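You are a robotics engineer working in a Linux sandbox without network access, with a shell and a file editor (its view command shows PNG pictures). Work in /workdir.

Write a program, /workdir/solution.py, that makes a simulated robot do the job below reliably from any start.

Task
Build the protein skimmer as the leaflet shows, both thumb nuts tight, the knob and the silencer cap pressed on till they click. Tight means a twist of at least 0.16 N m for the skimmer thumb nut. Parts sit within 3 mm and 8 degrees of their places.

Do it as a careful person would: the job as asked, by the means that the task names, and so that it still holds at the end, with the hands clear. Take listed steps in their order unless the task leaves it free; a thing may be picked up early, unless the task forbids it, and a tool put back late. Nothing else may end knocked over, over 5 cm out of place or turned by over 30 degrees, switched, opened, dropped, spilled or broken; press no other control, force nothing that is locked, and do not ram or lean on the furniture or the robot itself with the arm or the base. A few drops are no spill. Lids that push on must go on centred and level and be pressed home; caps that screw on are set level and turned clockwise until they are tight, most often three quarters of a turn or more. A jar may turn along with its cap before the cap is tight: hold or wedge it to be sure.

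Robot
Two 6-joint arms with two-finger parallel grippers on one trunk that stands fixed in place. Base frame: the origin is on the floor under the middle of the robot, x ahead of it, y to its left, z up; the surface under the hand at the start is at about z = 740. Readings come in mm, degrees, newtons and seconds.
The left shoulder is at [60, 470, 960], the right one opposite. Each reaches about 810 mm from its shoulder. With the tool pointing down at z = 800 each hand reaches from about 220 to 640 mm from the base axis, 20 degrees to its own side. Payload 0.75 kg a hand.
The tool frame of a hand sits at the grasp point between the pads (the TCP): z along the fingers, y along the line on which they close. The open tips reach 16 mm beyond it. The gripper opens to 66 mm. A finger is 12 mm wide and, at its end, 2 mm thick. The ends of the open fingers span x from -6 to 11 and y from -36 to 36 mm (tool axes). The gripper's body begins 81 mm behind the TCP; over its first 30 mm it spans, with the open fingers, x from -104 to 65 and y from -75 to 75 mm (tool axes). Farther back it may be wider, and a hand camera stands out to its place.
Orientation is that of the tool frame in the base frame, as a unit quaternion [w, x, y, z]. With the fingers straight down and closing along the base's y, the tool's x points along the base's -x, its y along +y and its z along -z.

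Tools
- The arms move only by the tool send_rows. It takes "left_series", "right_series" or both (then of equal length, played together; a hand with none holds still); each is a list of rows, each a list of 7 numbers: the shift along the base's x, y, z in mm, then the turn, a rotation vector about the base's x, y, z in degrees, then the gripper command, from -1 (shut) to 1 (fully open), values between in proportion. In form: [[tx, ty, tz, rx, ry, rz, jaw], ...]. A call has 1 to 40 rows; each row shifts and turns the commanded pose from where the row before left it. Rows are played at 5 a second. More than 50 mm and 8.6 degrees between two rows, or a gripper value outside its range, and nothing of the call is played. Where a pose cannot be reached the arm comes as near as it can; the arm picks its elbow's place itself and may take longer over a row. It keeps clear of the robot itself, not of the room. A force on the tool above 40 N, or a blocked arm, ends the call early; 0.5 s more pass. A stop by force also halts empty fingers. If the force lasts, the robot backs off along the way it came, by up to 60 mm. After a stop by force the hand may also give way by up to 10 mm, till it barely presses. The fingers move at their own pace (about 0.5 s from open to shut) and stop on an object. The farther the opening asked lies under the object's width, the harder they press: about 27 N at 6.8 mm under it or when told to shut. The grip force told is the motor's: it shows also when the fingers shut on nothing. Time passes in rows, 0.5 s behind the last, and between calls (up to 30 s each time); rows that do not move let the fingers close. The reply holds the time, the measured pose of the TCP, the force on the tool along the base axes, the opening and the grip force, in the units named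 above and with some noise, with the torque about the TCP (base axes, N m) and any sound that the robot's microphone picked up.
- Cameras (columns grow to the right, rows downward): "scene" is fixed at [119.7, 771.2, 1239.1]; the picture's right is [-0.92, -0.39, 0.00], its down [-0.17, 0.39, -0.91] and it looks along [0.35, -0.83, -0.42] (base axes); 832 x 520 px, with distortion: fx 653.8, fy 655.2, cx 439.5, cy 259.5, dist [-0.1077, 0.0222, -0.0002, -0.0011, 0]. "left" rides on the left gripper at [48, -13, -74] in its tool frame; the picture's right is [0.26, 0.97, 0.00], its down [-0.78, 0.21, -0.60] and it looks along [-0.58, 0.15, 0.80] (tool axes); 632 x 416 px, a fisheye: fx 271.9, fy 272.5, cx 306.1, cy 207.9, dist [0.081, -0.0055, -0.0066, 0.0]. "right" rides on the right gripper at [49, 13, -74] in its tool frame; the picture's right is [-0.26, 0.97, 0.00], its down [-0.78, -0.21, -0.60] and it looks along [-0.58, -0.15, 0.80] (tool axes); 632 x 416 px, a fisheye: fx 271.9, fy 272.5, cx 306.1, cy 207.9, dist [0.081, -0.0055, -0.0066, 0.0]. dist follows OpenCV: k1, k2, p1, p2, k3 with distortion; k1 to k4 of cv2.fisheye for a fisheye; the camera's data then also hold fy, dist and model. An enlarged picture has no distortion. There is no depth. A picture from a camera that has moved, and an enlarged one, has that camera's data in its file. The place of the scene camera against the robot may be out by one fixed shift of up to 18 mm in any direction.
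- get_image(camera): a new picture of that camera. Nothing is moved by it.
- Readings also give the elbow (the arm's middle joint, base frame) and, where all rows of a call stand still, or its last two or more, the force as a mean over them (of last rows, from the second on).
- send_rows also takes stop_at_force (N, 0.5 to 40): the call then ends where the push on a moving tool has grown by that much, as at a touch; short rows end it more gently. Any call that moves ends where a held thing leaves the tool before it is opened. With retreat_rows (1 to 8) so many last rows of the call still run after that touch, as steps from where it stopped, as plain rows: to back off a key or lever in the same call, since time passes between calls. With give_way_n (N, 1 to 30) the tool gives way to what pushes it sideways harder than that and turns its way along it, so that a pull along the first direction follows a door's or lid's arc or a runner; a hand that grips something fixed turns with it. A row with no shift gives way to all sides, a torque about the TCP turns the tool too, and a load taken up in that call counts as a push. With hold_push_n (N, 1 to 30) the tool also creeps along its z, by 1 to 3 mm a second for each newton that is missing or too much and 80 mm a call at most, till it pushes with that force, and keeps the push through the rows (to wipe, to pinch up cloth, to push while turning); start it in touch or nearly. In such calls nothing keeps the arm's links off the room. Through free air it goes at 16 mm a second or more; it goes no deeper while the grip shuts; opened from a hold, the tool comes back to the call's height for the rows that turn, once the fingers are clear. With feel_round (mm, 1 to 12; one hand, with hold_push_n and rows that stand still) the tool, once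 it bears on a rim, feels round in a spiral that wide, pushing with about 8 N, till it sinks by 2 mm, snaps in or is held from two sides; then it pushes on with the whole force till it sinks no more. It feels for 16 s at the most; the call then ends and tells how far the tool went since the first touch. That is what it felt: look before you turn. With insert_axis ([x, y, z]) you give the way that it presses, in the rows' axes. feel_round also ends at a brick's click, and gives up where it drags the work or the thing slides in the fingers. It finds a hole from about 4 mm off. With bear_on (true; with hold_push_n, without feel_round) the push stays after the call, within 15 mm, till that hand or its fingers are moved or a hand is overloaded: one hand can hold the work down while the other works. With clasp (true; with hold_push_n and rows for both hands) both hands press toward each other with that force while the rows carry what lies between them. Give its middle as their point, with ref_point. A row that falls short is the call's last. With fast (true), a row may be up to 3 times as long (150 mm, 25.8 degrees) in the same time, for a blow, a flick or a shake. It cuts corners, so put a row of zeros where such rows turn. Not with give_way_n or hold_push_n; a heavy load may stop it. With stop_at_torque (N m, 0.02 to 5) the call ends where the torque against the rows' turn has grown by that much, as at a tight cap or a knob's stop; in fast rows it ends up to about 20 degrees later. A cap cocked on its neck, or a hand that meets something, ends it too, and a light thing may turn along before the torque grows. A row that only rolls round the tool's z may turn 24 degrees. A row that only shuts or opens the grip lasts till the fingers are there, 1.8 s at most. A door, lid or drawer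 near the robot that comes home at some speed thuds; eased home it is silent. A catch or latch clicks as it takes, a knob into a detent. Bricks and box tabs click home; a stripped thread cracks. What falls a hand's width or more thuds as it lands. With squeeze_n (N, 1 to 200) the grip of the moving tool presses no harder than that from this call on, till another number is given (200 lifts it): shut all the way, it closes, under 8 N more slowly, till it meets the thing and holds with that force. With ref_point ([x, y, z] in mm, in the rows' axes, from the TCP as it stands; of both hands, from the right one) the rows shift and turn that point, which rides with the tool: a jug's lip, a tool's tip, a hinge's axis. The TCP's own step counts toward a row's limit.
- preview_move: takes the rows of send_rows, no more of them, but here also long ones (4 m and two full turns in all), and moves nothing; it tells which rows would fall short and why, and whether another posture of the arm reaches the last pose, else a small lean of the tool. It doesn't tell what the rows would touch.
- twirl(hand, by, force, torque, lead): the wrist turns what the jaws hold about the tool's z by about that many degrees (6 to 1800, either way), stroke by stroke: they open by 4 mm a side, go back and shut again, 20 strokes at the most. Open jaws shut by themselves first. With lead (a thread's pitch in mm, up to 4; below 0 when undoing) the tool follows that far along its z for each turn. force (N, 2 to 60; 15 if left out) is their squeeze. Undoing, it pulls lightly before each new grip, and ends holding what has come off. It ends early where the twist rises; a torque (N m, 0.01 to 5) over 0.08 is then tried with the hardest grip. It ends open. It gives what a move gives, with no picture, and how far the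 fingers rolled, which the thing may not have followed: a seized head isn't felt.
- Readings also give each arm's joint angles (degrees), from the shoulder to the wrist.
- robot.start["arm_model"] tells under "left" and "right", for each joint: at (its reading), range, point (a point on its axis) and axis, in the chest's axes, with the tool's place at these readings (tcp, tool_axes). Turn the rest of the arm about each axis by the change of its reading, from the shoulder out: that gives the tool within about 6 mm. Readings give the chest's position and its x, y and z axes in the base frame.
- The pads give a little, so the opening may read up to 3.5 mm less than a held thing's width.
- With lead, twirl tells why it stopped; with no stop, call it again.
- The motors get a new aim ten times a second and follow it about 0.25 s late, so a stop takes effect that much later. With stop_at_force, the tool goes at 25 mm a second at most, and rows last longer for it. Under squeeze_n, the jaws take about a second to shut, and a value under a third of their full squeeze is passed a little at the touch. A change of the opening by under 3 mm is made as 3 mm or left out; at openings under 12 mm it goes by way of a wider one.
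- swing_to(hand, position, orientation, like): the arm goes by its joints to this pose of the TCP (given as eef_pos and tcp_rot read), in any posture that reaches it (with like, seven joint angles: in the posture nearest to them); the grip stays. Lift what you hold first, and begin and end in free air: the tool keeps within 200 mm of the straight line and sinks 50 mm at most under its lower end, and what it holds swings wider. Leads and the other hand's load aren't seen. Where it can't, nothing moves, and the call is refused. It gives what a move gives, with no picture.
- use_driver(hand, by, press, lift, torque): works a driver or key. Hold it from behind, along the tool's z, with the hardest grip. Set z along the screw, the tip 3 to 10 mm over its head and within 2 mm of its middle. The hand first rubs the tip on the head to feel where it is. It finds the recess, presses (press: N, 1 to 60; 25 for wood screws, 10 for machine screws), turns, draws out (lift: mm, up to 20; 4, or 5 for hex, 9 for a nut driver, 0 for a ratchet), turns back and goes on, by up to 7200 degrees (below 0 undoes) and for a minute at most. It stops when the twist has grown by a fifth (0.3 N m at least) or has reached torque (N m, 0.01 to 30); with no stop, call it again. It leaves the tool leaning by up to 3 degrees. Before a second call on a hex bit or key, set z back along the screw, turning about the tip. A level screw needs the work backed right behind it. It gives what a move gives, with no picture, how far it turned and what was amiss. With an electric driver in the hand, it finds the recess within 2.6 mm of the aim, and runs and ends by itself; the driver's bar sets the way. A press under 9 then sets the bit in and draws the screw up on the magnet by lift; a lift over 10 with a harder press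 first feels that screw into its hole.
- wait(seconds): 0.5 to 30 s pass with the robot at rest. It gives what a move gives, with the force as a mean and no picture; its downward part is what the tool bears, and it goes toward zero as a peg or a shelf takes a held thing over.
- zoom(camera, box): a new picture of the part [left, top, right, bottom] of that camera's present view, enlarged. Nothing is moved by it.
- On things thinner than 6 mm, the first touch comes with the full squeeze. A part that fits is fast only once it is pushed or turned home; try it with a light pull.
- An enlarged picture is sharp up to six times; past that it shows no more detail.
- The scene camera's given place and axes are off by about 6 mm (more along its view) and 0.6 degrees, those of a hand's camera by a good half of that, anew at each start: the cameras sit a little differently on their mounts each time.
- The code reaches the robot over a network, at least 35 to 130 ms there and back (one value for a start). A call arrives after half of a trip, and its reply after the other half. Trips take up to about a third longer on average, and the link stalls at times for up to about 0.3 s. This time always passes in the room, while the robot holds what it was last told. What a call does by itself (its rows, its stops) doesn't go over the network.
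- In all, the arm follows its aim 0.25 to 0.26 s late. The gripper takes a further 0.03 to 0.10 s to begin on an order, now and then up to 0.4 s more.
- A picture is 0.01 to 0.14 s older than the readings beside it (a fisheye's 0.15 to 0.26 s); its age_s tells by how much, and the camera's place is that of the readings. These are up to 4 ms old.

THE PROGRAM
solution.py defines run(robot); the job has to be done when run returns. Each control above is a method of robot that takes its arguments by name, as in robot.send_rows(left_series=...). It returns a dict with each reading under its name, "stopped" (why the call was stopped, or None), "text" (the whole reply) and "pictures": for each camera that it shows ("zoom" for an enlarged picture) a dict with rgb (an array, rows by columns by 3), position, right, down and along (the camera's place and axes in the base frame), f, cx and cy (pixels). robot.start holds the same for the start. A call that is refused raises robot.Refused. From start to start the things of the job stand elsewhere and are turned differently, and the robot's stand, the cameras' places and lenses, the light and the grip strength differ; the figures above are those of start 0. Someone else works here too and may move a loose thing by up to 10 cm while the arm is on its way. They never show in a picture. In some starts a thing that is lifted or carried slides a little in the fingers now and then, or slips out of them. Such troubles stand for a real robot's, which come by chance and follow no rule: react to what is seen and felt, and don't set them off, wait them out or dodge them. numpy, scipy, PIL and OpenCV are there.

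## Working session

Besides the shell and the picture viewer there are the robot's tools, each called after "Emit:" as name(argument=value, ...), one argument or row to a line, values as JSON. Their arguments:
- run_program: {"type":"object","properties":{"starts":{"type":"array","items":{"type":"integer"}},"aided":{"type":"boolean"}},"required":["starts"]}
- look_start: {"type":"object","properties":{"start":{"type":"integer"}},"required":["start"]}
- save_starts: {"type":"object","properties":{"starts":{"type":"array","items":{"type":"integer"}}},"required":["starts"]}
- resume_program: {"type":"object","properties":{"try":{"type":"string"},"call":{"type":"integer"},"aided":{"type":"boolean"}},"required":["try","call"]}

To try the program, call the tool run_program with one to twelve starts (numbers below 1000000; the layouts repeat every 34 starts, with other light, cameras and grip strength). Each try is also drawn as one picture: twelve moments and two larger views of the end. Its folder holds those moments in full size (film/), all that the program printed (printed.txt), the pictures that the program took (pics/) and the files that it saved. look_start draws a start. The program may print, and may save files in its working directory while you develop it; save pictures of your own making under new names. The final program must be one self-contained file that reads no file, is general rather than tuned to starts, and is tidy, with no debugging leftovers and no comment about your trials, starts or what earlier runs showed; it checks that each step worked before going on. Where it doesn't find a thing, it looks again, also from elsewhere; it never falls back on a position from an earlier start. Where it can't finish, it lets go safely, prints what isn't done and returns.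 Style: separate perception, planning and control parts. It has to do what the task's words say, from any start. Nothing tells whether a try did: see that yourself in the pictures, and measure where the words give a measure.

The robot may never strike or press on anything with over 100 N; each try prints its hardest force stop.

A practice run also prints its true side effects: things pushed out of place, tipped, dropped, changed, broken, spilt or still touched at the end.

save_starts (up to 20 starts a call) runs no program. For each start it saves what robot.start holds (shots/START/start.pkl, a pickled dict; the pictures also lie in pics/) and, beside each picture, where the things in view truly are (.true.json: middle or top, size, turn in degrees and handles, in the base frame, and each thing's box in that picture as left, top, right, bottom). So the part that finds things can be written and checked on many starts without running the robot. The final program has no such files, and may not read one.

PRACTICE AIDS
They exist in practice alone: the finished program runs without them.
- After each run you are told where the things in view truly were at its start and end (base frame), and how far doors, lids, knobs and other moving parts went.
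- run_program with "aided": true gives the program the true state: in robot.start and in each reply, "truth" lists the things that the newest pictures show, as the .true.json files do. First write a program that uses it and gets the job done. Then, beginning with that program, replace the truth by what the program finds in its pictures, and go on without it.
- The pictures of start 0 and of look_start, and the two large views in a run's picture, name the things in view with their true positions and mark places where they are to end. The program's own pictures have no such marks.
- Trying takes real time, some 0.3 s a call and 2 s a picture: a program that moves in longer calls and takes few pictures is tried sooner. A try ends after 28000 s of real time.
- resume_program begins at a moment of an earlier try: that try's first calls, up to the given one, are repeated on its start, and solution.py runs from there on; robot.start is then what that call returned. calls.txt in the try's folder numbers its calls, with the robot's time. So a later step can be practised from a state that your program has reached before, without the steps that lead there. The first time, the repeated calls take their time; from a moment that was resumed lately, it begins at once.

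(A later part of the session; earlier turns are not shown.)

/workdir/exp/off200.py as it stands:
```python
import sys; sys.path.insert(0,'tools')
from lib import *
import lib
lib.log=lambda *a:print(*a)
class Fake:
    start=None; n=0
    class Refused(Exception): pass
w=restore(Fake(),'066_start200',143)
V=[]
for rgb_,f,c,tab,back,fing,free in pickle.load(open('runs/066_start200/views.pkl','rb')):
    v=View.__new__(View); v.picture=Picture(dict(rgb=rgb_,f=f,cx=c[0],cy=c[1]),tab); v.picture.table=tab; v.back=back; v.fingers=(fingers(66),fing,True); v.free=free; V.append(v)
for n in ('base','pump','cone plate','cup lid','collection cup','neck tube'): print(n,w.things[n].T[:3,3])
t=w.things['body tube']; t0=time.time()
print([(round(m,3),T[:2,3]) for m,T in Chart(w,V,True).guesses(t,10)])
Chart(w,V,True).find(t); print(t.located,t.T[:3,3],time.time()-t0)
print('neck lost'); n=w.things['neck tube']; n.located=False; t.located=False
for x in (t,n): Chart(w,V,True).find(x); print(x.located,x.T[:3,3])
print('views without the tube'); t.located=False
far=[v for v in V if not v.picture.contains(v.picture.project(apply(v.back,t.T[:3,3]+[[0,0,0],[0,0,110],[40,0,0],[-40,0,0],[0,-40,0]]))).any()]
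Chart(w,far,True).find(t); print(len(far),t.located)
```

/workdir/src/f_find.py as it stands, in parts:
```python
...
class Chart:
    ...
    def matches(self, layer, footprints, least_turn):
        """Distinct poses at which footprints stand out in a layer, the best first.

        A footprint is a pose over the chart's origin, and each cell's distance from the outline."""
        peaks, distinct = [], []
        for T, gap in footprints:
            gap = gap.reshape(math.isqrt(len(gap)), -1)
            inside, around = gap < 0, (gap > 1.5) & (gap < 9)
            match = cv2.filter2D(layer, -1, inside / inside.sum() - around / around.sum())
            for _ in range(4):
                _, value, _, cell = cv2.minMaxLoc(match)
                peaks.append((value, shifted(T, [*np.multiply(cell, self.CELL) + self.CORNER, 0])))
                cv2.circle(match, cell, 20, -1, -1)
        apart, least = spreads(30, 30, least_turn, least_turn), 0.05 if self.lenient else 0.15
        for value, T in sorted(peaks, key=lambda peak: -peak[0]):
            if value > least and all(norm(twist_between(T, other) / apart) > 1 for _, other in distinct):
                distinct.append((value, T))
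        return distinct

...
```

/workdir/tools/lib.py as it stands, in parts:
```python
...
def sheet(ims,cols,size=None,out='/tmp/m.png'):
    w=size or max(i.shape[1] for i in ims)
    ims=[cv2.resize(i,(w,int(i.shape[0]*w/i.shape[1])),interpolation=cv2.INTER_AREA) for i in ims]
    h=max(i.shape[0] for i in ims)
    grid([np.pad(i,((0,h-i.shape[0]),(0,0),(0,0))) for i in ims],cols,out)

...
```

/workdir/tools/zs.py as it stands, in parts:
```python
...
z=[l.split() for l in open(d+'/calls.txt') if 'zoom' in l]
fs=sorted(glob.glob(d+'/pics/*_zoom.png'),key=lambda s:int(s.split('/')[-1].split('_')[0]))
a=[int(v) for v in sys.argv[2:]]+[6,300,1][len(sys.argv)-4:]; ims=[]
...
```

```bash
cd /workdir && sed -i 's/0.05 if self.lenient else 0.15/0.08 if self.lenient else 0.15/' src/f_find.py && python3 exp/off200.py | sed -n 7,10p; sh tools/final.sh; diff solution.py exp/final_064.py; awk 'length>130' solution.py | wc -l; python3 -c "import solution; print('ok')"; cp solution.py exp/final_067.py; rm -rf exp/src_067; cp -r src exp/src_067
```

```text
[(0.146, array([564. , 451.5]))]
  guess body tube 0.51+0.09 [564.99 451.54 740.  ] 0 tilt 0 to 0
True [564.99 451.54 740.  ] 3.7346951961517334
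neck lost
1269c1269
<         apart, least = spreads(30, 30, least_turn, least_turn), 0.08 if self.lenient else 0.15
---
>         apart = spreads(30, 30, least_turn, least_turn)
1271c1271
<             if value > least and all(norm(twist_between(T, other) / apart) > 1 for _, other in distinct):
---
>             if value > 0.15 and all(norm(twist_between(T, other) / apart) > 1 for _, other in distinct):
0
ok
```

Emit:
run_program(
  starts=[200,201,202,203,204,205,206,207,208,209,231],
)

```text
start 200: the program ran to its end; ended at 1827 s after 1360 calls; force stops 0; side effects: none; picture: runs/067_start200/film.png
truly, at the start (base frame, mm): skimmer base middle [457.0, 2.0, 812.0], turned -76.0 degrees; large seal middle [326.0, 280.0, 759.0], turned -82.0 degrees; skimmer pump middle [358.0, 411.0, 768.0], turned -30.0 degrees; bubble plate middle [593.0, 12.0, 746.0], turned 50.0 degrees; body tube middle [552.0, 449.0, 795.0], turned -86.0 degrees; cone plate middle [583.0, 273.0, 765.0], turned -88.0 degrees; outlet pipe middle [577.0, -164.0, 823.0], turned -88.0 degrees; air pipe middle [579.0, -214.0, 820.0], turned -88.0 degrees; air silencer middle [551.0, -284.0, 766.0], turned 26.0 degrees; silencer foam middle [440.0, 218.0, 756.0], turned -178.0 degrees; neck tube middle [393.0, -194.0, 772.0], turned -77.0 degrees; small seal middle [337.0, 201.0, 759.0], turned -82.0 degrees; collection cup middle [305.0, -219.0, 770.0], turned 0.0 degrees; cup lid middle [410.0, -386.0, 753.0], turned 101.0 degrees; skimmer thumb nut middle [432.0, 305.0, 748.0], turned 178.0 degrees; skimmer thumb nut middle [342.0, 53.0, 748.0], turned -70.0 degrees
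truly, at the end (base frame, mm): skimmer base middle [322.0, 18.0, 812.0], turned -92.0 degrees; large seal middle [312.0, 19.0, 754.0], turned -51.0 degrees; skimmer pump middle [313.0, 18.0, 780.0], turned -17.0 degrees; bubble plate middle [313.0, 18.0, 798.0], turned 90.0 degrees; body tube middle [312.0, 19.0, 812.0], turned -54.0 degrees; cone plate middle [326.0, 18.0, 892.0], turned -92.0 degrees; outlet pipe middle [357.0, -29.0, 827.0], turned -61.0 degrees; air pipe middle [360.0, 63.0, 825.0], turned -61.0 degrees; air silencer middle [361.0, 62.0, 903.0], turned 39.0 degrees; silencer foam middle [362.0, 62.0, 917.0], turned 156.0 degrees; neck tube middle [313.0, 19.0, 935.0], turned -73.0 degrees; small seal middle [312.0, 19.0, 920.0], turned -160.0 degrees; collection cup middle [313.0, 18.0, 952.0], turned -37.0 degrees; cup lid middle [313.0, 18.0, 989.0], turned 85.0 degrees; skimmer thumb nut middle [315.0, 85.0, 884.0], turned 148.0 degrees; skimmer thumb nut middle [310.0, -47.0, 884.0], turned -136.0 degrees
stopped in row 7 (left hand): the held thing left the tool; the commanded pose is now the measured one; looking again
The skimmer is built.

start 201: the program ran to its end; ended at 1781 s after 1315 calls; force stops 0; side effects: none; picture: runs/067_start201/film.png
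truly, at the start (base frame, mm): skimmer base middle [489.0, -36.0, 812.0], turned -103.0 degrees; large seal middle [481.0, 237.0, 759.0], turned -96.0 degrees; skimmer pump middle [672.0, 64.0, 768.0], turned -1.0 degrees; bubble plate middle [353.0, -93.0, 746.0], turned 121.0 degrees; body tube middle [597.0, 409.0, 795.0], turned -141.0 degrees; cone plate middle [617.0, 206.0, 765.0], turned 92.0 degrees; outlet pipe middle [667.0, -181.0, 823.0], turned -97.0 degrees; air pipe middle [661.0, -230.0, 820.0], turned -97.0 degrees; air silencer middle [571.0, -235.0, 758.0], turned 174.0 degrees; silencer foam middle [421.0, -192.0, 756.0], turned -147.0 degrees; neck tube middle [722.0, -361.0, 772.0], turned 82.0 degrees; small seal middle [473.0, 158.0, 759.0], turned -96.0 degrees; collection cup middle [479.0, -338.0, 770.0], turned -88.0 degrees; cup lid middle [393.0, -325.0, 753.0], turned 2.0 degrees; skimmer thumb nut middle [349.0, -2.0, 748.0], turned -7.0 degrees; skimmer thumb nut middle [636.0, -46.0, 748.0], turned -140.0 degrees
truly, at the end (base frame, mm): skimmer base middle [379.0, 2.0, 812.0], turned -91.0 degrees; large seal middle [369.0, 2.0, 754.0], turned -102.0 degrees; skimmer pump middle [369.0, 2.0, 780.0], turned 35.0 degrees; bubble plate middle [368.0, 2.0, 798.0], turned 139.0 degrees; body tube middle [369.0, 2.0, 812.0], turned 171.0 degrees; cone plate middle [382.0, 1.0, 892.0], turned -91.0 degrees; outlet pipe middle [414.0, -46.0, 827.0], turned -87.0 degrees; air pipe middle [416.0, 47.0, 825.0], turned -61.0 degrees; air silencer middle [416.0, 47.0, 903.0], turned -143.0 degrees; silencer foam middle [417.0, 46.0, 917.0], turned -84.0 degrees; neck tube middle [368.0, 0.0, 935.0], turned 125.0 degrees; small seal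 middle [368.0, 0.0, 920.0], turned -112.0 degrees; collection cup middle [368.0, 0.0, 952.0], turned -18.0 degrees; cup lid middle [368.0, -1.0, 989.0], turned 107.0 degrees; skimmer thumb nut middle [369.0, 68.0, 884.0], turned 19.0 degrees; skimmer thumb nut middle [368.0, -64.0, 884.0], turned 40.0 degrees
The skimmer is built.

start 202: the program ran to its end; ended at 1671 s after 1196 calls; force stops 0; side effects: none; picture: runs/067_start202/film.png
truly, at the start (base frame, mm): skimmer base middle [481.0, -16.0, 812.0], turned -90.0 degrees; large seal middle [370.0, 280.0, 759.0], turned -79.0 degrees; skimmer pump middle [652.0, 58.0, 768.0], turned -67.0 degrees; bubble plate middle [500.0, 425.0, 746.0], turned -156.0 degrees; body tube middle [591.0, 434.0, 795.0], turned 114.0 degrees; cone plate middle [501.0, 206.0, 765.0], turned -89.0 degrees; outlet pipe middle [603.0, -61.0, 823.0], turned -84.0 degrees; air pipe middle [608.0, -111.0, 820.0], turned -84.0 degrees; air silencer middle [433.0, -419.0, 758.0], turned -161.0 degrees; silencer foam middle [360.0, -53.0, 756.0], turned 105.0 degrees; neck tube middle [551.0, -309.0, 772.0], turned 71.0 degrees; small seal middle [385.0, 202.0, 759.0], turned -79.0 degrees; collection cup middle [661.0, -386.0, 770.0], turned -68.0 degrees; cup lid middle [393.0, -264.0, 753.0], turned 69.0 degrees; skimmer thumb nut middle [378.0, -113.0, 748.0], turned -23.0 degrees; skimmer thumb nut middle [343.0, 57.0, 748.0], turned 75.0 degrees
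truly, at the end (base frame, mm): skimmer base middle [374.0, -2.0, 812.0], turned -91.0 degrees; large seal middle [364.0, -2.0, 754.0], turned -51.0 degrees; skimmer pump middle [364.0, -2.0, 780.0], turned -22.0 degrees; bubble plate middle [364.0, -2.0, 798.0], turned 145.0 degrees; body tube middle [364.0, -3.0, 812.0], turned 60.0 degrees; cone plate middle [376.0, -2.0, 892.0], turned -91.0 degrees; outlet pipe middle [409.0, -49.0, 827.0], turned 2.0 degrees; air pipe middle [411.0, 43.0, 825.0], turned -69.0 degrees; air silencer middle [411.0, 43.0, 903.0], turned -50.0 degrees; silencer foam middle [410.0, 44.0, 917.0], turned 63.0 degrees; neck tube middle [364.0, -1.0, 935.0], turned 109.0 degrees; small seal middle [363.0, -1.0, 920.0], turned -144.0 degrees; collection cup middle [364.0, 0.0, 952.0], turned -19.0 degrees; cup lid middle [364.0, 0.0, 989.0], turned 39.0 degrees; skimmer thumb nut middle [363.0, -68.0, 884.0], turned -92.0 degrees; skimmer thumb nut middle [364.0, 64.0, 884.0], turned 27.0 degrees
The skimmer is built.

start 203: the program ran to its end; ended at 1690 s after 1214 calls; force stops 0; side effects: none; picture: runs/067_start203/film.png
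truly, at the start (base frame, mm): skimmer base middle [467.0, -9.0, 812.0], turned 1.0 degrees; large seal middle [339.0, 279.0, 759.0], turned -88.0 degrees; skimmer pump middle [432.0, 415.0, 768.0], turned -65.0 degrees; bubble plate middle [474.0, 102.0, 746.0], turned 101.0 degrees; body tube middle [441.0, 230.0, 795.0], turned -172.0 degrees; cone plate middle [566.0, 287.0, 765.0], turned -85.0 degrees; outlet pipe middle [530.0, -154.0, 823.0], turned -76.0 degrees; air pipe middle [542.0, -203.0, 820.0], turned -76.0 degrees; air silencer middle [658.0, -186.0, 758.0], turned -169.0 degrees; silencer foam middle [290.0, -216.0, 756.0], turned -29.0 degrees; neck tube middle [364.0, -326.0, 772.0], turned -19.0 degrees; small seal middle [342.0, 199.0, 759.0], turned -88.0 degrees; collection cup middle [438.0, -402.0, 770.0], turned -146.0 degrees; cup lid middle [318.0, -134.0, 753.0], turned 24.0 degrees; skimmer thumb nut middle [304.0, 97.0, 748.0], turned 147.0 degrees; skimmer thumb nut middle [438.0, -137.0, 748.0], turned 16.0 degrees
truly, at the end (base frame, mm): skimmer base middle [304.0, 16.0, 812.0], turned -97.0 degrees; large seal middle [294.0, 17.0, 754.0], turned -119.0 degrees; skimmer pump middle [294.0, 16.0, 780.0], turned -174.0 degrees; bubble plate middle [294.0, 17.0, 798.0], turned 74.0 degrees; body tube middle [294.0, 18.0, 812.0], turned 150.0 degrees; cone plate middle [307.0, 15.0, 892.0], turned -98.0 degrees; outlet pipe middle [333.0, -35.0, 827.0], turned -54.0 degrees; air pipe middle [346.0, 56.0, 825.0], turned -53.0 degrees; air silencer middle [347.0, 56.0, 903.0], turned -138.0 degrees; silencer foam middle [346.0, 56.0, 917.0], turned 42.0 degrees; neck tube middle [294.0, 16.0, 935.0], turned 59.0 degrees; small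 seal middle [293.0, 17.0, 920.0], turned -89.0 degrees; collection cup middle [293.0, 16.0, 952.0], turned -144.0 degrees; cup lid middle [293.0, 15.0, 989.0], turned -29.0 degrees; skimmer thumb nut middle [302.0, 83.0, 884.0], turned 166.0 degrees; skimmer thumb nut middle [285.0, -48.0, 884.0], turned 15.0 degrees
the foam is not seen where it should be; looking again
The skimmer is built.

start 204: the program ran to its end; ended at 1810 s after 1314 calls; force stops 0; side effects: none; picture: runs/067_start204/film.png
truly, at the start (base frame, mm): skimmer base middle [492.0, -105.0, 812.0], turned -7.0 degrees; large seal middle [345.0, 172.0, 759.0], turned -68.0 degrees; skimmer pump middle [518.0, 64.0, 768.0], turned -173.0 degrees; bubble plate middle [331.0, -136.0, 746.0], turned -123.0 degrees; body tube middle [400.0, 340.0, 795.0], turned 173.0 degrees; cone plate middle [554.0, 265.0, 765.0], turned -27.0 degrees; outlet pipe middle [648.0, -250.0, 823.0], turned -93.0 degrees; air pipe middle [646.0, -300.0, 820.0], turned -93.0 degrees; air silencer middle [535.0, -296.0, 758.0], turned -121.0 degrees; silencer foam middle [533.0, -372.0, 756.0], turned -167.0 degrees; neck tube middle [427.0, -430.0, 772.0], turned -23.0 degrees; small seal middle [376.0, 98.0, 759.0], turned -68.0 degrees; collection cup middle [356.0, -437.0, 770.0], turned 93.0 degrees; cup lid middle [434.0, -344.0, 753.0], turned 103.0 degrees; skimmer thumb nut middle [451.0, 13.0, 748.0], turned -155.0 degrees; skimmer thumb nut middle [295.0, -250.0, 748.0], turned -5.0 degrees
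truly, at the end (base frame, mm): skimmer base middle [313.0, -61.0, 812.0], turned -91.0 degrees; large seal middle [303.0, -60.0, 754.0], turned -101.0 degrees; skimmer pump middle [303.0, -60.0, 780.0], turned 157.0 degrees; bubble plate middle [303.0, -60.0, 798.0], turned -113.0 degrees; body tube middle [303.0, -60.0, 812.0], turned 146.0 degrees; cone plate middle [316.0, -62.0, 892.0], turned -91.0 degrees; outlet pipe middle [349.0, -107.0, 827.0], turned -64.0 degrees; air pipe middle [350.0, -16.0, 825.0], turned -69.0 degrees; air silencer middle [350.0, -16.0, 903.0], turned -83.0 degrees; silencer foam middle [350.0, -16.0, 917.0], turned -57.0 degrees; neck tube middle [303.0, -62.0, 935.0], turned 34.0 degrees; small seal middle [303.0, -62.0, 920.0], turned -111.0 degrees; collection cup middle [304.0, -62.0, 952.0], turned 142.0 degrees; cup lid middle [304.0, -62.0, 989.0], turned 147.0 degrees; skimmer thumb nut middle [304.0, 5.0, 884.0], turned -111.0 degrees; skimmer thumb nut middle [303.0, -127.0, 884.0], turned -53.0 degrees
The skimmer is built.

start 205: the program ran to its end; ended at 1679 s after 1229 calls; force stops 0; side effects: none; picture: runs/067_start205/film.png
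truly, at the start (base frame, mm): skimmer base middle [538.0, 33.0, 812.0], turned 89.0 degrees; large seal middle [343.0, 234.0, 759.0], turned -98.0 degrees; skimmer pump middle [427.0, 19.0, 768.0], turned -123.0 degrees; bubble plate middle [466.0, 225.0, 746.0], turned 18.0 degrees; body tube middle [493.0, 356.0, 795.0], turned 18.0 degrees; cone plate middle [646.0, 242.0, 765.0], turned 177.0 degrees; outlet pipe middle [479.0, -130.0, 823.0], turned -84.0 degrees; air pipe middle [484.0, -180.0, 820.0], turned -84.0 degrees; air silencer middle [627.0, -241.0, 758.0], turned 152.0 degrees; silencer foam middle [365.0, -65.0, 756.0], turned -29.0 degrees; neck tube middle [315.0, -149.0, 772.0], turned -115.0 degrees; small seal middle [332.0, 154.0, 759.0], turned -98.0 degrees; collection cup middle [372.0, -363.0, 770.0], turned -115.0 degrees; cup lid middle [376.0, -235.0, 753.0], turned -63.0 degrees; skimmer thumb nut middle [427.0, 105.0, 748.0], turned -161.0 degrees; skimmer thumb nut middle [321.0, -40.0, 748.0], turned 97.0 degrees
truly, at the end (base frame, mm): skimmer base middle [319.0, 1.0, 812.0], turned 89.0 degrees; large seal middle [329.0, 1.0, 755.0], turned -102.0 degrees; skimmer pump middle [329.0, 1.0, 780.0], turned -148.0 degrees; bubble plate middle [329.0, 0.0, 798.0], turned -15.0 degrees; body tube middle [329.0, 2.0, 812.0], turned -88.0 degrees; cone plate middle [316.0, 1.0, 892.0], turned 89.0 degrees; outlet pipe middle [284.0, 48.0, 827.0], turned -58.0 degrees; air pipe middle [282.0, -45.0, 824.0], turned -50.0 degrees; air silencer middle [282.0, -45.0, 903.0], turned -164.0 degrees; silencer foam middle [281.0, -46.0, 917.0], turned -10.0 degrees; neck tube middle [328.0, 0.0, 935.0], turned -132.0 degrees; small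 seal middle [328.0, 1.0, 920.0], turned -33.0 degrees; collection cup middle [328.0, 1.0, 952.0], turned -17.0 degrees; cup lid middle [328.0, 1.0, 989.0], turned 11.0 degrees; skimmer thumb nut middle [330.0, 67.0, 884.0], turned 112.0 degrees; skimmer thumb nut middle [328.0, -65.0, 884.0], turned 44.0 degrees
The skimmer is built.

start 206: the program ran to its end; ended at 1678 s after 1228 calls; force stops 0; side effects: none; picture: runs/067_start206/film.png
truly, at the start (base frame, mm): skimmer base middle [423.0, 88.0, 812.0], turned 178.0 degrees; large seal middle [319.0, 308.0, 759.0], turned -77.0 degrees; skimmer pump middle [622.0, 27.0, 768.0], turned 52.0 degrees; bubble plate middle [466.0, 322.0, 746.0], turned 40.0 degrees; body tube middle [624.0, 325.0, 795.0], turned 111.0 degrees; cone plate middle [587.0, 172.0, 765.0], turned -86.0 degrees; outlet pipe middle [581.0, -107.0, 823.0], turned -91.0 degrees; air pipe middle [581.0, -157.0, 820.0], turned -91.0 degrees; air silencer middle [618.0, -306.0, 758.0], turned -5.0 degrees; silencer foam middle [440.0, -79.0, 756.0], turned -165.0 degrees; neck tube middle [489.0, -98.0, 772.0], turned 68.0 degrees; small seal middle [337.0, 229.0, 759.0], turned -77.0 degrees; collection cup middle [495.0, -332.0, 770.0], turned 146.0 degrees; cup lid middle [308.0, -137.0, 753.0], turned 81.0 degrees; skimmer thumb nut middle [542.0, -36.0, 748.0], turned -125.0 degrees; skimmer thumb nut middle [429.0, -214.0, 748.0], turned 154.0 degrees
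truly, at the end (base frame, mm): skimmer base middle [322.0, -4.0, 812.0], turned -90.0 degrees; large seal middle [312.0, -4.0, 754.0], turned -50.0 degrees; skimmer pump middle [312.0, -4.0, 780.0], turned -82.0 degrees; bubble plate middle [312.0, -3.0, 798.0], turned 6.0 degrees; body tube middle [312.0, -4.0, 812.0], turned 61.0 degrees; cone plate middle [325.0, -4.0, 892.0], turned -90.0 degrees; outlet pipe middle [358.0, -50.0, 827.0], turned -61.0 degrees; air pipe middle [358.0, 43.0, 824.0], turned -48.0 degrees; air silencer middle [358.0, 43.0, 903.0], turned 42.0 degrees; silencer foam middle [358.0, 43.0, 917.0], turned 136.0 degrees; neck tube middle [312.0, -5.0, 935.0], turned 82.0 degrees; small seal middle [312.0, -4.0, 920.0], turned -164.0 degrees; collection cup middle [312.0, -5.0, 952.0], turned -153.0 degrees; cup lid middle [312.0, -5.0, 989.0], turned 96.0 degrees; skimmer thumb nut middle [312.0, 62.0, 884.0], turned 156.0 degrees; skimmer thumb nut middle [312.0, -70.0, 884.0], turned 102.0 degrees
stopped in row 1 (left hand): the held thing left the tool; the commanded pose is now the measured one; looking again
The skimmer is built.

start 207: the program ran to its end; ended at 1639 s after 1237 calls; force stops 0; side effects: none; picture: runs/067_start207/film.png
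truly, at the start (base frame, mm): skimmer base middle [405.0, 3.0, 812.0], turned -170.0 degrees; large seal middle [278.0, 281.0, 759.0], turned -80.0 degrees; skimmer pump middle [330.0, -129.0, 768.0], turned -18.0 degrees; bubble plate middle [416.0, 174.0, 746.0], turned 84.0 degrees; body tube middle [558.0, 72.0, 795.0], turned 22.0 degrees; cone plate middle [585.0, 306.0, 765.0], turned 169.0 degrees; outlet pipe middle [556.0, -178.0, 823.0], turned -96.0 degrees; air pipe middle [550.0, -228.0, 820.0], turned -96.0 degrees; air silencer middle [461.0, -208.0, 758.0], turned 146.0 degrees; silencer foam middle [487.0, -105.0, 756.0], turned 20.0 degrees; neck tube middle [632.0, -297.0, 772.0], turned -82.0 degrees; small seal middle [292.0, 203.0, 759.0], turned -80.0 degrees; collection cup middle [392.0, -288.0, 770.0], turned -70.0 degrees; cup lid middle [301.0, -297.0, 753.0], turned -97.0 degrees; skimmer thumb nut middle [474.0, 114.0, 748.0], turned 1.0 degrees; skimmer thumb nut middle [408.0, -137.0, 748.0], turned -145.0 degrees
truly, at the end (base frame, mm): skimmer base middle [292.0, -1.0, 812.0], turned 89.0 degrees; large seal middle [302.0, -1.0, 754.0], turned -50.0 degrees; skimmer pump middle [302.0, 0.0, 780.0], turned -20.0 degrees; bubble plate middle [302.0, 0.0, 798.0], turned 58.0 degrees; body tube middle [303.0, -1.0, 812.0], turned -5.0 degrees; cone plate middle [289.0, -1.0, 892.0], turned 88.0 degrees; outlet pipe middle [257.0, 46.0, 827.0], turned -59.0 degrees; air pipe middle [255.0, -46.0, 824.0], turned 3.0 degrees; air silencer middle [255.0, -45.0, 903.0], turned 176.0 degrees; silencer foam middle [254.0, -44.0, 917.0], turned 31.0 degrees; neck tube middle [302.0, -2.0, 935.0], turned -32.0 degrees; small seal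 middle [301.0, -1.0, 920.0], turned -31.0 degrees; collection cup middle [302.0, -2.0, 952.0], turned -36.0 degrees; cup lid middle [302.0, -2.0, 989.0], turned 23.0 degrees; skimmer thumb nut middle [303.0, 65.0, 884.0], turned 1.0 degrees; skimmer thumb nut middle [301.0, -67.0, 884.0], turned -141.0 degrees
the foam is not where it was; looking again
The skimmer is built.

start 208: the program ran to its end; ended at 1680 s after 1213 calls; force stops 0; side effects: none; picture: runs/067_start208/film.png
truly, at the start (base frame, mm): skimmer base middle [593.0, 61.0, 812.0], turned 92.0 degrees; large seal middle [323.0, 344.0, 759.0], turned -97.0 degrees; skimmer pump middle [504.0, 401.0, 768.0], turned 90.0 degrees; bubble plate middle [416.0, 470.0, 746.0], turned -135.0 degrees; body tube middle [418.0, 144.0, 795.0], turned 92.0 degrees; cone plate middle [554.0, 273.0, 765.0], turned 15.0 degrees; outlet pipe middle [574.0, -106.0, 823.0], turned -116.0 degrees; air pipe middle [552.0, -150.0, 820.0], turned -116.0 degrees; air silencer middle [333.0, -314.0, 758.0], turned -175.0 degrees; silencer foam middle [402.0, 50.0, 756.0], turned 96.0 degrees; neck tube middle [337.0, -44.0, 772.0], turned 142.0 degrees; small seal middle [312.0, 265.0, 759.0], turned -97.0 degrees; collection cup middle [432.0, -242.0, 770.0], turned -98.0 degrees; cup lid middle [315.0, -237.0, 753.0], turned -51.0 degrees; skimmer thumb nut middle [398.0, 363.0, 748.0], turned 2.0 degrees; skimmer thumb nut middle [305.0, 189.0, 748.0], turned -110.0 degrees
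truly, at the end (base frame, mm): skimmer base middle [318.0, 5.0, 812.0], turned 88.0 degrees; large seal middle [328.0, 5.0, 754.0], turned -52.0 degrees; skimmer pump middle [328.0, 5.0, 780.0], turned 27.0 degrees; bubble plate middle [329.0, 4.0, 798.0], turned 163.0 degrees; body tube middle [328.0, 5.0, 812.0], turned 125.0 degrees; cone plate middle [316.0, 5.0, 892.0], turned 88.0 degrees; outlet pipe middle [284.0, 52.0, 827.0], turned -98.0 degrees; air pipe middle [280.0, -40.0, 825.0], turned -67.0 degrees; air silencer middle [280.0, -41.0, 903.0], turned -141.0 degrees; silencer foam middle [281.0, -41.0, 917.0], turned 103.0 degrees; neck tube middle [328.0, 4.0, 935.0], turned 144.0 degrees; small seal middle [328.0, 5.0, 920.0], turned -22.0 degrees; collection cup middle [328.0, 3.0, 952.0], turned -95.0 degrees; cup lid middle [328.0, 3.0, 989.0], turned -108.0 degrees; skimmer thumb nut middle [331.0, 71.0, 884.0], turned -10.0 degrees; skimmer thumb nut middle [326.0, -61.0, 884.0], turned 157.0 degrees
The skimmer is built.

start 209: the program ran to its end; ended at 1790 s after 1250 calls; force stops 0; side effects: none; picture: runs/067_start209/film.png
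truly, at the start (base frame, mm): skimmer base middle [538.0, 32.0, 812.0], turned -93.0 degrees; large seal middle [412.0, 278.0, 759.0], turned -89.0 degrees; skimmer pump middle [532.0, 178.0, 768.0], turned -118.0 degrees; bubble plate middle [481.0, 431.0, 746.0], turned -10.0 degrees; body tube middle [420.0, 112.0, 795.0], turned 75.0 degrees; cone plate middle [631.0, 346.0, 765.0], turned -10.0 degrees; outlet pipe middle [587.0, -134.0, 823.0], turned -100.0 degrees; air pipe middle [578.0, -184.0, 820.0], turned -100.0 degrees; air silencer middle [646.0, -326.0, 758.0], turned 107.0 degrees; silencer foam middle [474.0, -193.0, 756.0], turned -157.0 degrees; neck tube middle [468.0, -133.0, 772.0], turned 157.0 degrees; small seal middle [413.0, 198.0, 759.0], turned -89.0 degrees; collection cup middle [434.0, -381.0, 770.0], turned 142.0 degrees; cup lid middle [344.0, -136.0, 753.0], turned 168.0 degrees; skimmer thumb nut middle [340.0, 205.0, 748.0], turned -122.0 degrees; skimmer thumb nut middle [381.0, 20.0, 748.0], turned -65.0 degrees
truly, at the end (base frame, mm): skimmer base middle [328.0, -3.0, 812.0], turned -91.0 degrees; large seal middle [318.0, -2.0, 754.0], turned -95.0 degrees; skimmer pump middle [319.0, -3.0, 780.0], turned 126.0 degrees; bubble plate middle [319.0, -3.0, 798.0], turned -66.0 degrees; body tube middle [319.0, -3.0, 812.0], turned 15.0 degrees; cone plate middle [332.0, -3.0, 892.0], turned -91.0 degrees; outlet pipe middle [364.0, -49.0, 827.0], turned -73.0 degrees; air pipe middle [365.0, 43.0, 824.0], turned -51.0 degrees; air silencer middle [365.0, 44.0, 903.0], turned 151.0 degrees; silencer foam middle [364.0, 45.0, 917.0], turned -178.0 degrees; neck tube middle [320.0, -2.0, 935.0], turned 176.0 degrees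; small seal middle [319.0, -2.0, 920.0], turned -36.0 degrees; collection cup middle [319.0, -3.0, 952.0], turned 146.0 degrees; cup lid middle [319.0, -3.0, 989.0], turned 147.0 degrees; skimmer thumb nut middle [319.0, 64.0, 884.0], turned -104.0 degrees; skimmer thumb nut middle [318.0, -68.0, 884.0], turned -137.0 degrees
stopped in row 7 (left hand): the held thing left the tool; the commanded pose is now the measured one; looking again
The skimmer is built.

start 231: the program ran to its end; ended at 1719 s after 1256 calls; force stops 0; side effects: none; picture: runs/067_start231/film.png
truly, at the start (base frame, mm): skimmer base middle [488.0, -125.0, 812.0], turned -83.0 degrees; large seal middle [397.0, 146.0, 759.0], turned -107.0 degrees; skimmer pump middle [360.0, -208.0, 768.0], turned -65.0 degrees; bubble plate middle [655.0, -221.0, 746.0], turned -68.0 degrees; body tube middle [548.0, 299.0, 795.0], turned -166.0 degrees; cone plate middle [611.0, 127.0, 765.0], turned 34.0 degrees; outlet pipe middle [659.0, -333.0, 823.0], turned -101.0 degrees; air pipe middle [649.0, -382.0, 820.0], turned -101.0 degrees; air silencer middle [374.0, -286.0, 758.0], turned 117.0 degrees; silencer foam middle [504.0, 1.0, 756.0], turned -161.0 degrees; neck tube middle [560.0, -522.0, 772.0], turned -171.0 degrees; small seal middle [375.0, 69.0, 759.0], turned -107.0 degrees; collection cup middle [364.0, -410.0, 770.0], turned 114.0 degrees; cup lid middle [455.0, -284.0, 753.0], turned -87.0 degrees; skimmer thumb nut middle [352.0, -30.0, 748.0], turned 34.0 degrees; skimmer thumb nut middle [530.0, -268.0, 748.0], turned -36.0 degrees
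truly, at the end (base frame, mm): skimmer base middle [366.0, -98.0, 812.0], turned -89.0 degrees; large seal middle [356.0, -97.0, 754.0], turned -154.0 degrees; skimmer pump middle [356.0, -98.0, 780.0], turned -27.0 degrees; bubble plate middle [356.0, -98.0, 798.0], turned -18.0 degrees; body tube middle [357.0, -99.0, 812.0], turned 130.0 degrees; cone plate middle [369.0, -98.0, 892.0], turned -89.0 degrees; outlet pipe middle [403.0, -143.0, 827.0], turned -72.0 degrees; air pipe middle [401.0, -52.0, 825.0], turned -56.0 degrees; air silencer middle [402.0, -53.0, 903.0], turned 72.0 degrees; silencer foam middle [402.0, -53.0, 917.0], turned -124.0 degrees; neck tube middle [356.0, -99.0, 935.0], turned -117.0 degrees; small seal middle [356.0, -100.0, 920.0], turned 147.0 degrees; collection cup middle [355.0, -100.0, 952.0], turned 154.0 degrees; cup lid middle [355.0, -100.0, 989.0], turned -61.0 degrees; skimmer thumb nut middle [358.0, -164.0, 884.0], turned -40.0 degrees; skimmer thumb nut middle [354.0, -32.0, 884.0], turned -67.0 degrees
The skimmer is built.
```

```bash
cd /workdir; cmp solution.py runs/067_start231/solution.py && echo "same as tested"; grep -c "#D\|truth\|pickle\|open(" solution.py; python3 - <<'E'
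import sys; sys.path.insert(0,'tools')
from lib import *
ims=[]
for k in (200,201,202,203,204,205,206,207,208,209,231):
    d='/workdir/runs/067_start%d'%k
    fs=sorted(glob.glob(d+'/pics/*_zoom.png'),key=lambda s:int(s.split('/')[-1].split('_')[0]))
    for f in (fs[-3],fs[-1]):
        im=cv2.imread(f); cv2.putText(im,str(k),(5,40),0,1.3,(0,255,0),3); ims.append(im)
sheet(ims,6,300)
E
cp /tmp/m.png /tmp/end.png; for k in 200 203 206 207 209; do echo $k; cat runs/067_start$k/printed.txt | cut -c1-120; done
```

```text
same as tested
0
200
stopped in row 7 (left hand): the held thing left the tool; the commanded pose is now the measured one; looking again
The skimmer is built.
203
the foam is not seen where it should be; looking again
The skimmer is built.
206
stopped in row 1 (left hand): the held thing left the tool; the commanded pose is now the measured one; looking again
The skimmer is built.
207
the foam is not where it was; looking again
The skimmer is built.
209
stopped in row 7 (left hand): the held thing left the tool; the commanded pose is now the measured one; looking again
The skimmer is built.
```

View /tmp/end.png

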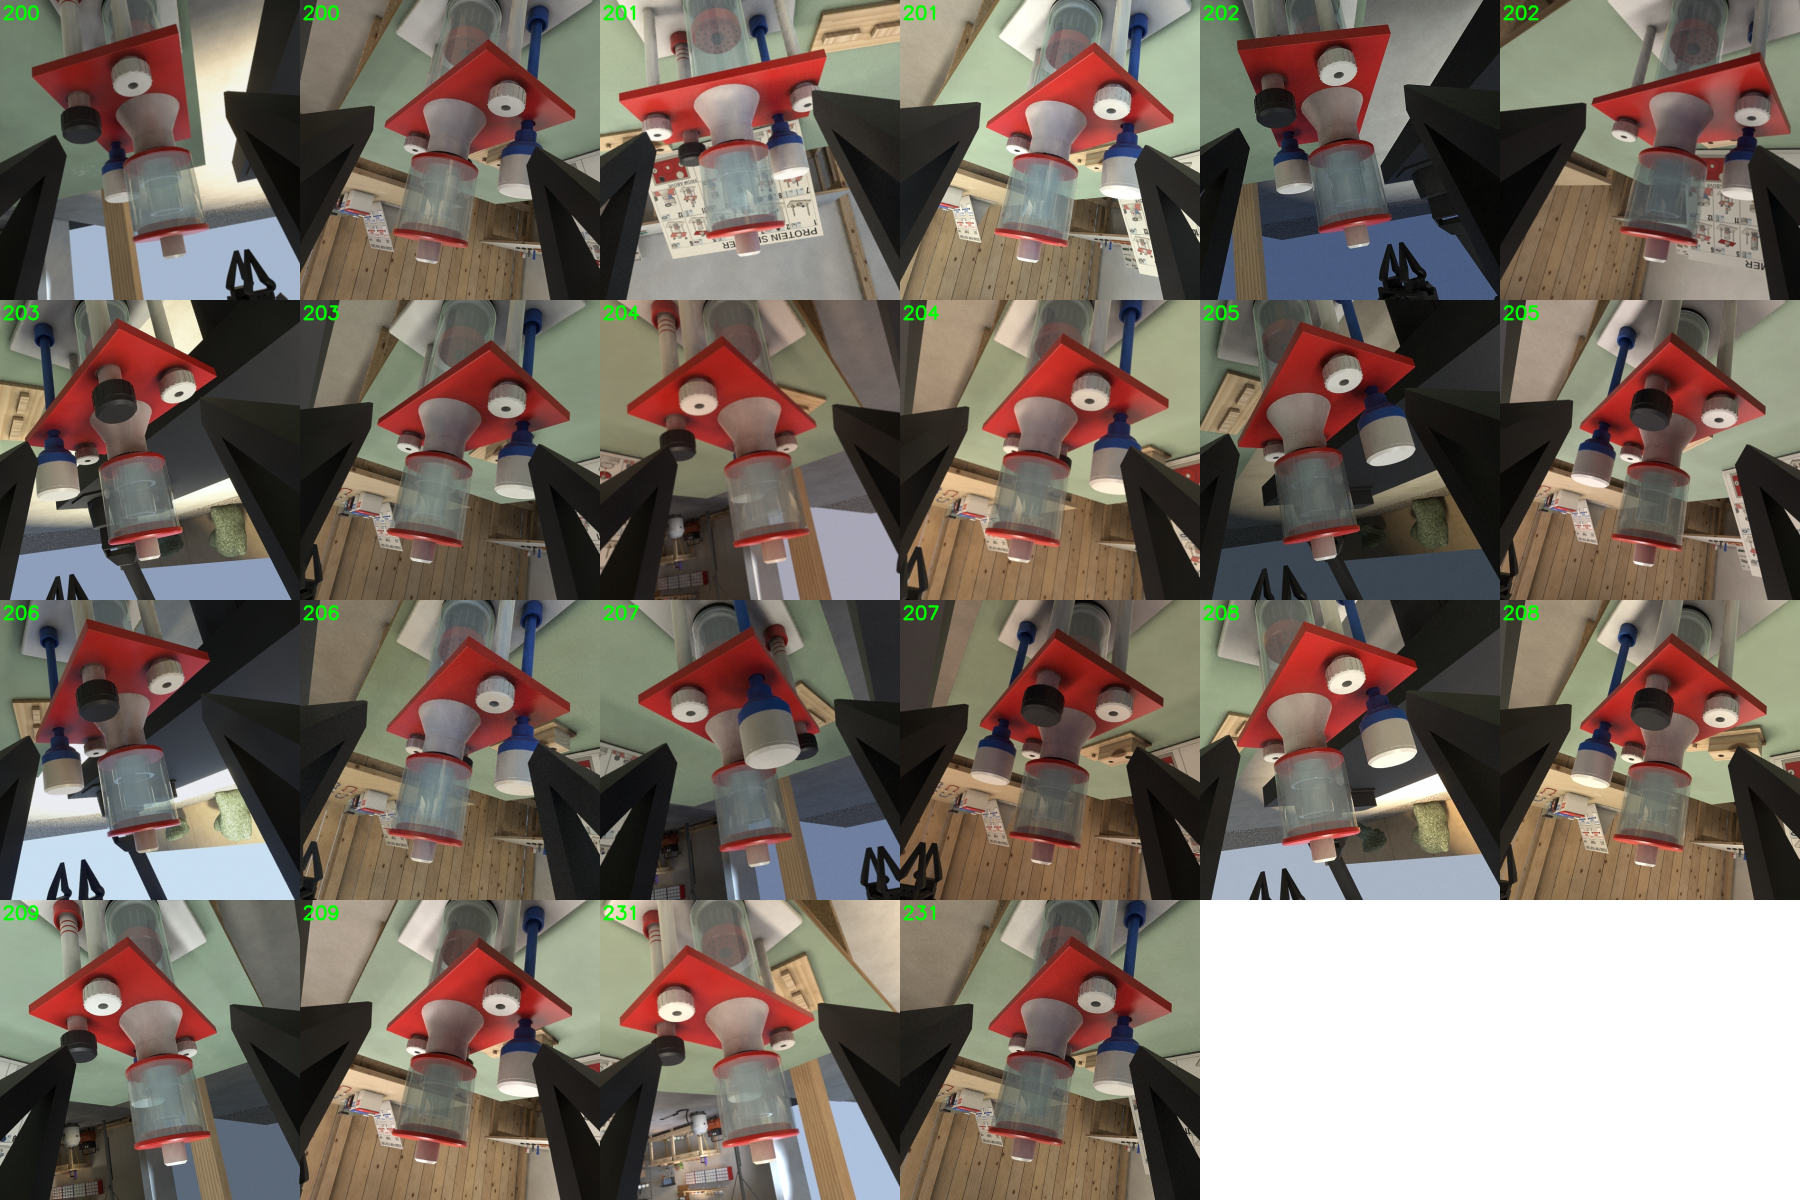

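```bash
cd /workdir && md5sum solution.py exp/final_067.py runs/067_*/solution.py && python -m py_compile solution.py && echo compiled && wc -l solution.py && grep -nE "open\(|pickle|truth|imwrite|np\.load|np\.save" solution.py | head; ls -d runs/067_*; for d in runs/067_*; do echo "== $d"; grep -iE "slip|lost|not done|isn't|again|not where|done" $d/printed.txt | head -8; done
```

```text
b6944f4819c17033f2a6ba8357ae253c  solution.py
b6944f4819c17033f2a6ba8357ae253c  exp/final_067.py
b6944f4819c17033f2a6ba8357ae253c  runs/067_start200/solution.py
b6944f4819c17033f2a6ba8357ae253c  runs/067_start201/solution.py
b6944f4819c17033f2a6ba8357ae253c  runs/067_start202/solution.py
b6944f4819c17033f2a6ba8357ae253c  runs/067_start203/solution.py
b6944f4819c17033f2a6ba8357ae253c  runs/067_start204/solution.py
b6944f4819c17033f2a6ba8357ae253c  runs/067_start205/solution.py
b6944f4819c17033f2a6ba8357ae253c  runs/067_start206/solution.py
b6944f4819c17033f2a6ba8357ae253c  runs/067_start207/solution.py
b6944f4819c17033f2a6ba8357ae253c  runs/067_start208/solution.py
b6944f4819c17033f2a6ba8357ae253c  runs/067_start209/solution.py
b6944f4819c17033f2a6ba8357ae253c  runs/067_start231/solution.py
compiled
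2782 solution.py
runs/067_start200
runs/067_start201
runs/067_start202
runs/067_start203
runs/067_start204
runs/067_start205
runs/067_start206
runs/067_start207
runs/067_start208
runs/067_start209
runs/067_start231
== runs/067_start200
stopped in row 7 (left hand): the held thing left the tool; the commanded pose is now the measured one; looking again
== runs/067_start201
== runs/067_start202
== runs/067_start203
the foam is not seen where it should be; looking again
== runs/067_start204
== runs/067_start205
== runs/067_start206
stopped in row 1 (left hand): the held thing left the tool; the commanded pose is now the measured one; looking again
== runs/067_start207
the foam is not where it was; looking again
== runs/067_start208
== runs/067_start209
stopped in row 7 (left hand): the held thing left the tool; the commanded pose is now the measured one; looking again
== runs/067_start231
```

```bash
cd /workdir && TZ=UTC stat -c '%y %n' solution.py exp/final_067.py runs/067_*/printed.txt; echo; for n in $(ls runs | cut -d_ -f1 | sort -u); do f=$(ls -t runs/${n}_*/printed.txt 2>/dev/null | head -1); [ -n "$f" ] && echo "$n $(TZ=UTC stat -c '%y' $f | cut -c1-19) $(ls -d runs/${n}_* | wc -l) $(md5sum $(dirname $f)/solution.py | cut -c1-8)"; done; TZ=UTC stat -c '%y %n' start0/pics/000_scene.png
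```

```text
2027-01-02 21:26:09.516217894 +0000 solution.py
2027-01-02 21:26:09.855702943 +0000 exp/final_067.py
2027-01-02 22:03:23.916607083 +0000 runs/067_start200/printed.txt
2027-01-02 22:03:24.010220877 +0000 runs/067_start201/printed.txt
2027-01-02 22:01:19.000761998 +0000 runs/067_start202/printed.txt
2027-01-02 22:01:42.788317438 +0000 runs/067_start203/printed.txt
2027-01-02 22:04:13.702148275 +0000 runs/067_start204/printed.txt
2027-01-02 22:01:24.800316780 +0000 runs/067_start205/printed.txt
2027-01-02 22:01:18.200316539 +0000 runs/067_start206/printed.txt
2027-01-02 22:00:49.780315500 +0000 runs/067_start207/printed.txt
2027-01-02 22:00:55.197232717 +0000 runs/067_start208/printed.txt
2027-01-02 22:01:38.596317285 +0000 runs/067_start209/printed.txt
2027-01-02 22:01:15.528316442 +0000 runs/067_start231/printed.txt

002 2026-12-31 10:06:43 1 5fcff053
003 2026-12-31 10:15:54 1 5eda3e4a
004 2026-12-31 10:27:10 2 8de55c32
005 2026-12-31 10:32:04 3 c9351232
006 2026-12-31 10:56:29 1 89c4e54e
007 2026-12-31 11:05:57 1 d5dbeb7f
008 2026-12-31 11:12:01 1 5c77d6dc
009 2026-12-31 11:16:07 2 73329eca
010 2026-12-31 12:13:06 1 877ec7f2
011 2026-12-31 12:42:53 1 da458f60
012 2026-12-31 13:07:38 1 b09a83f6
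013 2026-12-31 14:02:22 1 6999c0a2
014 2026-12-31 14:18:00 1 eace032c
015 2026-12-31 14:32:17 1 7e3eb3b4
016 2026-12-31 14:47:10 1 d57e5f57
017 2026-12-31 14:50:30 1 0fa9b57b
018 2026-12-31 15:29:33 1 9160ef84
019 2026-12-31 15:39:45 1 3a0b81df
020 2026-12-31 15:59:56 1 a1316abd
021 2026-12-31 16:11:47 1 cc0557e1
022 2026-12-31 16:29:45 1 449e4941
023 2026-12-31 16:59:31 1 84bd6839
024 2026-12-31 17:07:26 1 b6000deb
025 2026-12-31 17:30:32 1 7e5691ec
026 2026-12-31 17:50:10 8 9a47e02a
027 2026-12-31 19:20:41 4 7b6bf904
028 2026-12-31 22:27:00 8 35b8e8cc
031 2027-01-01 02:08:54 12 dd0fca78
032 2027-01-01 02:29:09 1 585175c7
033 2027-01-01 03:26:51 1 897fbaad
034 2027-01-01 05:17:34 12 e9160b97
035 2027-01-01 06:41:53 12 a07b81e0
036 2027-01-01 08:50:39 12 d449a1b9
037 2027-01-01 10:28:58 12 120084a4
038 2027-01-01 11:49:41 12 2be8116b
039 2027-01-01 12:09:16 1 63451d0f
040 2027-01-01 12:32:54 1 f8e59bcc
041 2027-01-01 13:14:59 1 73b53125
042 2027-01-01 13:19:53 1 9de4cf8b
043 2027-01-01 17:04:22 12 c6769e82
045 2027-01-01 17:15:59 2 493a26fb
046 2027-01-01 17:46:25 10 b81e310b
047 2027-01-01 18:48:21 8 10c9f9d2
048 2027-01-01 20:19:27 8 a41a6a78
049 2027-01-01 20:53:06 8 0d2d33dd
050 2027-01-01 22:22:53 8 b38843fd
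051 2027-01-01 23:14:05 8 e23433a0
052 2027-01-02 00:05:31 8 1f059d5c
053 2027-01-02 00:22:15 3 064aaee8
054 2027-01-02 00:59:54 1 8dd8d1c9
055 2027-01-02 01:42:23 1 d1e35e42
056 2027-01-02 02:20:53 1 9cf5fbc3
057 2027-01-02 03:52:43 8 f978ac59
058 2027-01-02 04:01:56 1 ae3cd2fc
059 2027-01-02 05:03:38 8 0cf8fb21
060 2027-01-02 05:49:32 2 4812819a
061 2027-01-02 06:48:11 6 b47dcb24
062 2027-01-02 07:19:43 1 d63f6136
063 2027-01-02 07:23:07 1 375eef67
064 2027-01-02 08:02:03 10 ad18af38
066 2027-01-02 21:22:32 1 cd6e035c
067 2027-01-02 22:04:13 11 b6944f48
1970-01-01 00:00:00.000000000 +0000 start0/pics/000_scene.png
```

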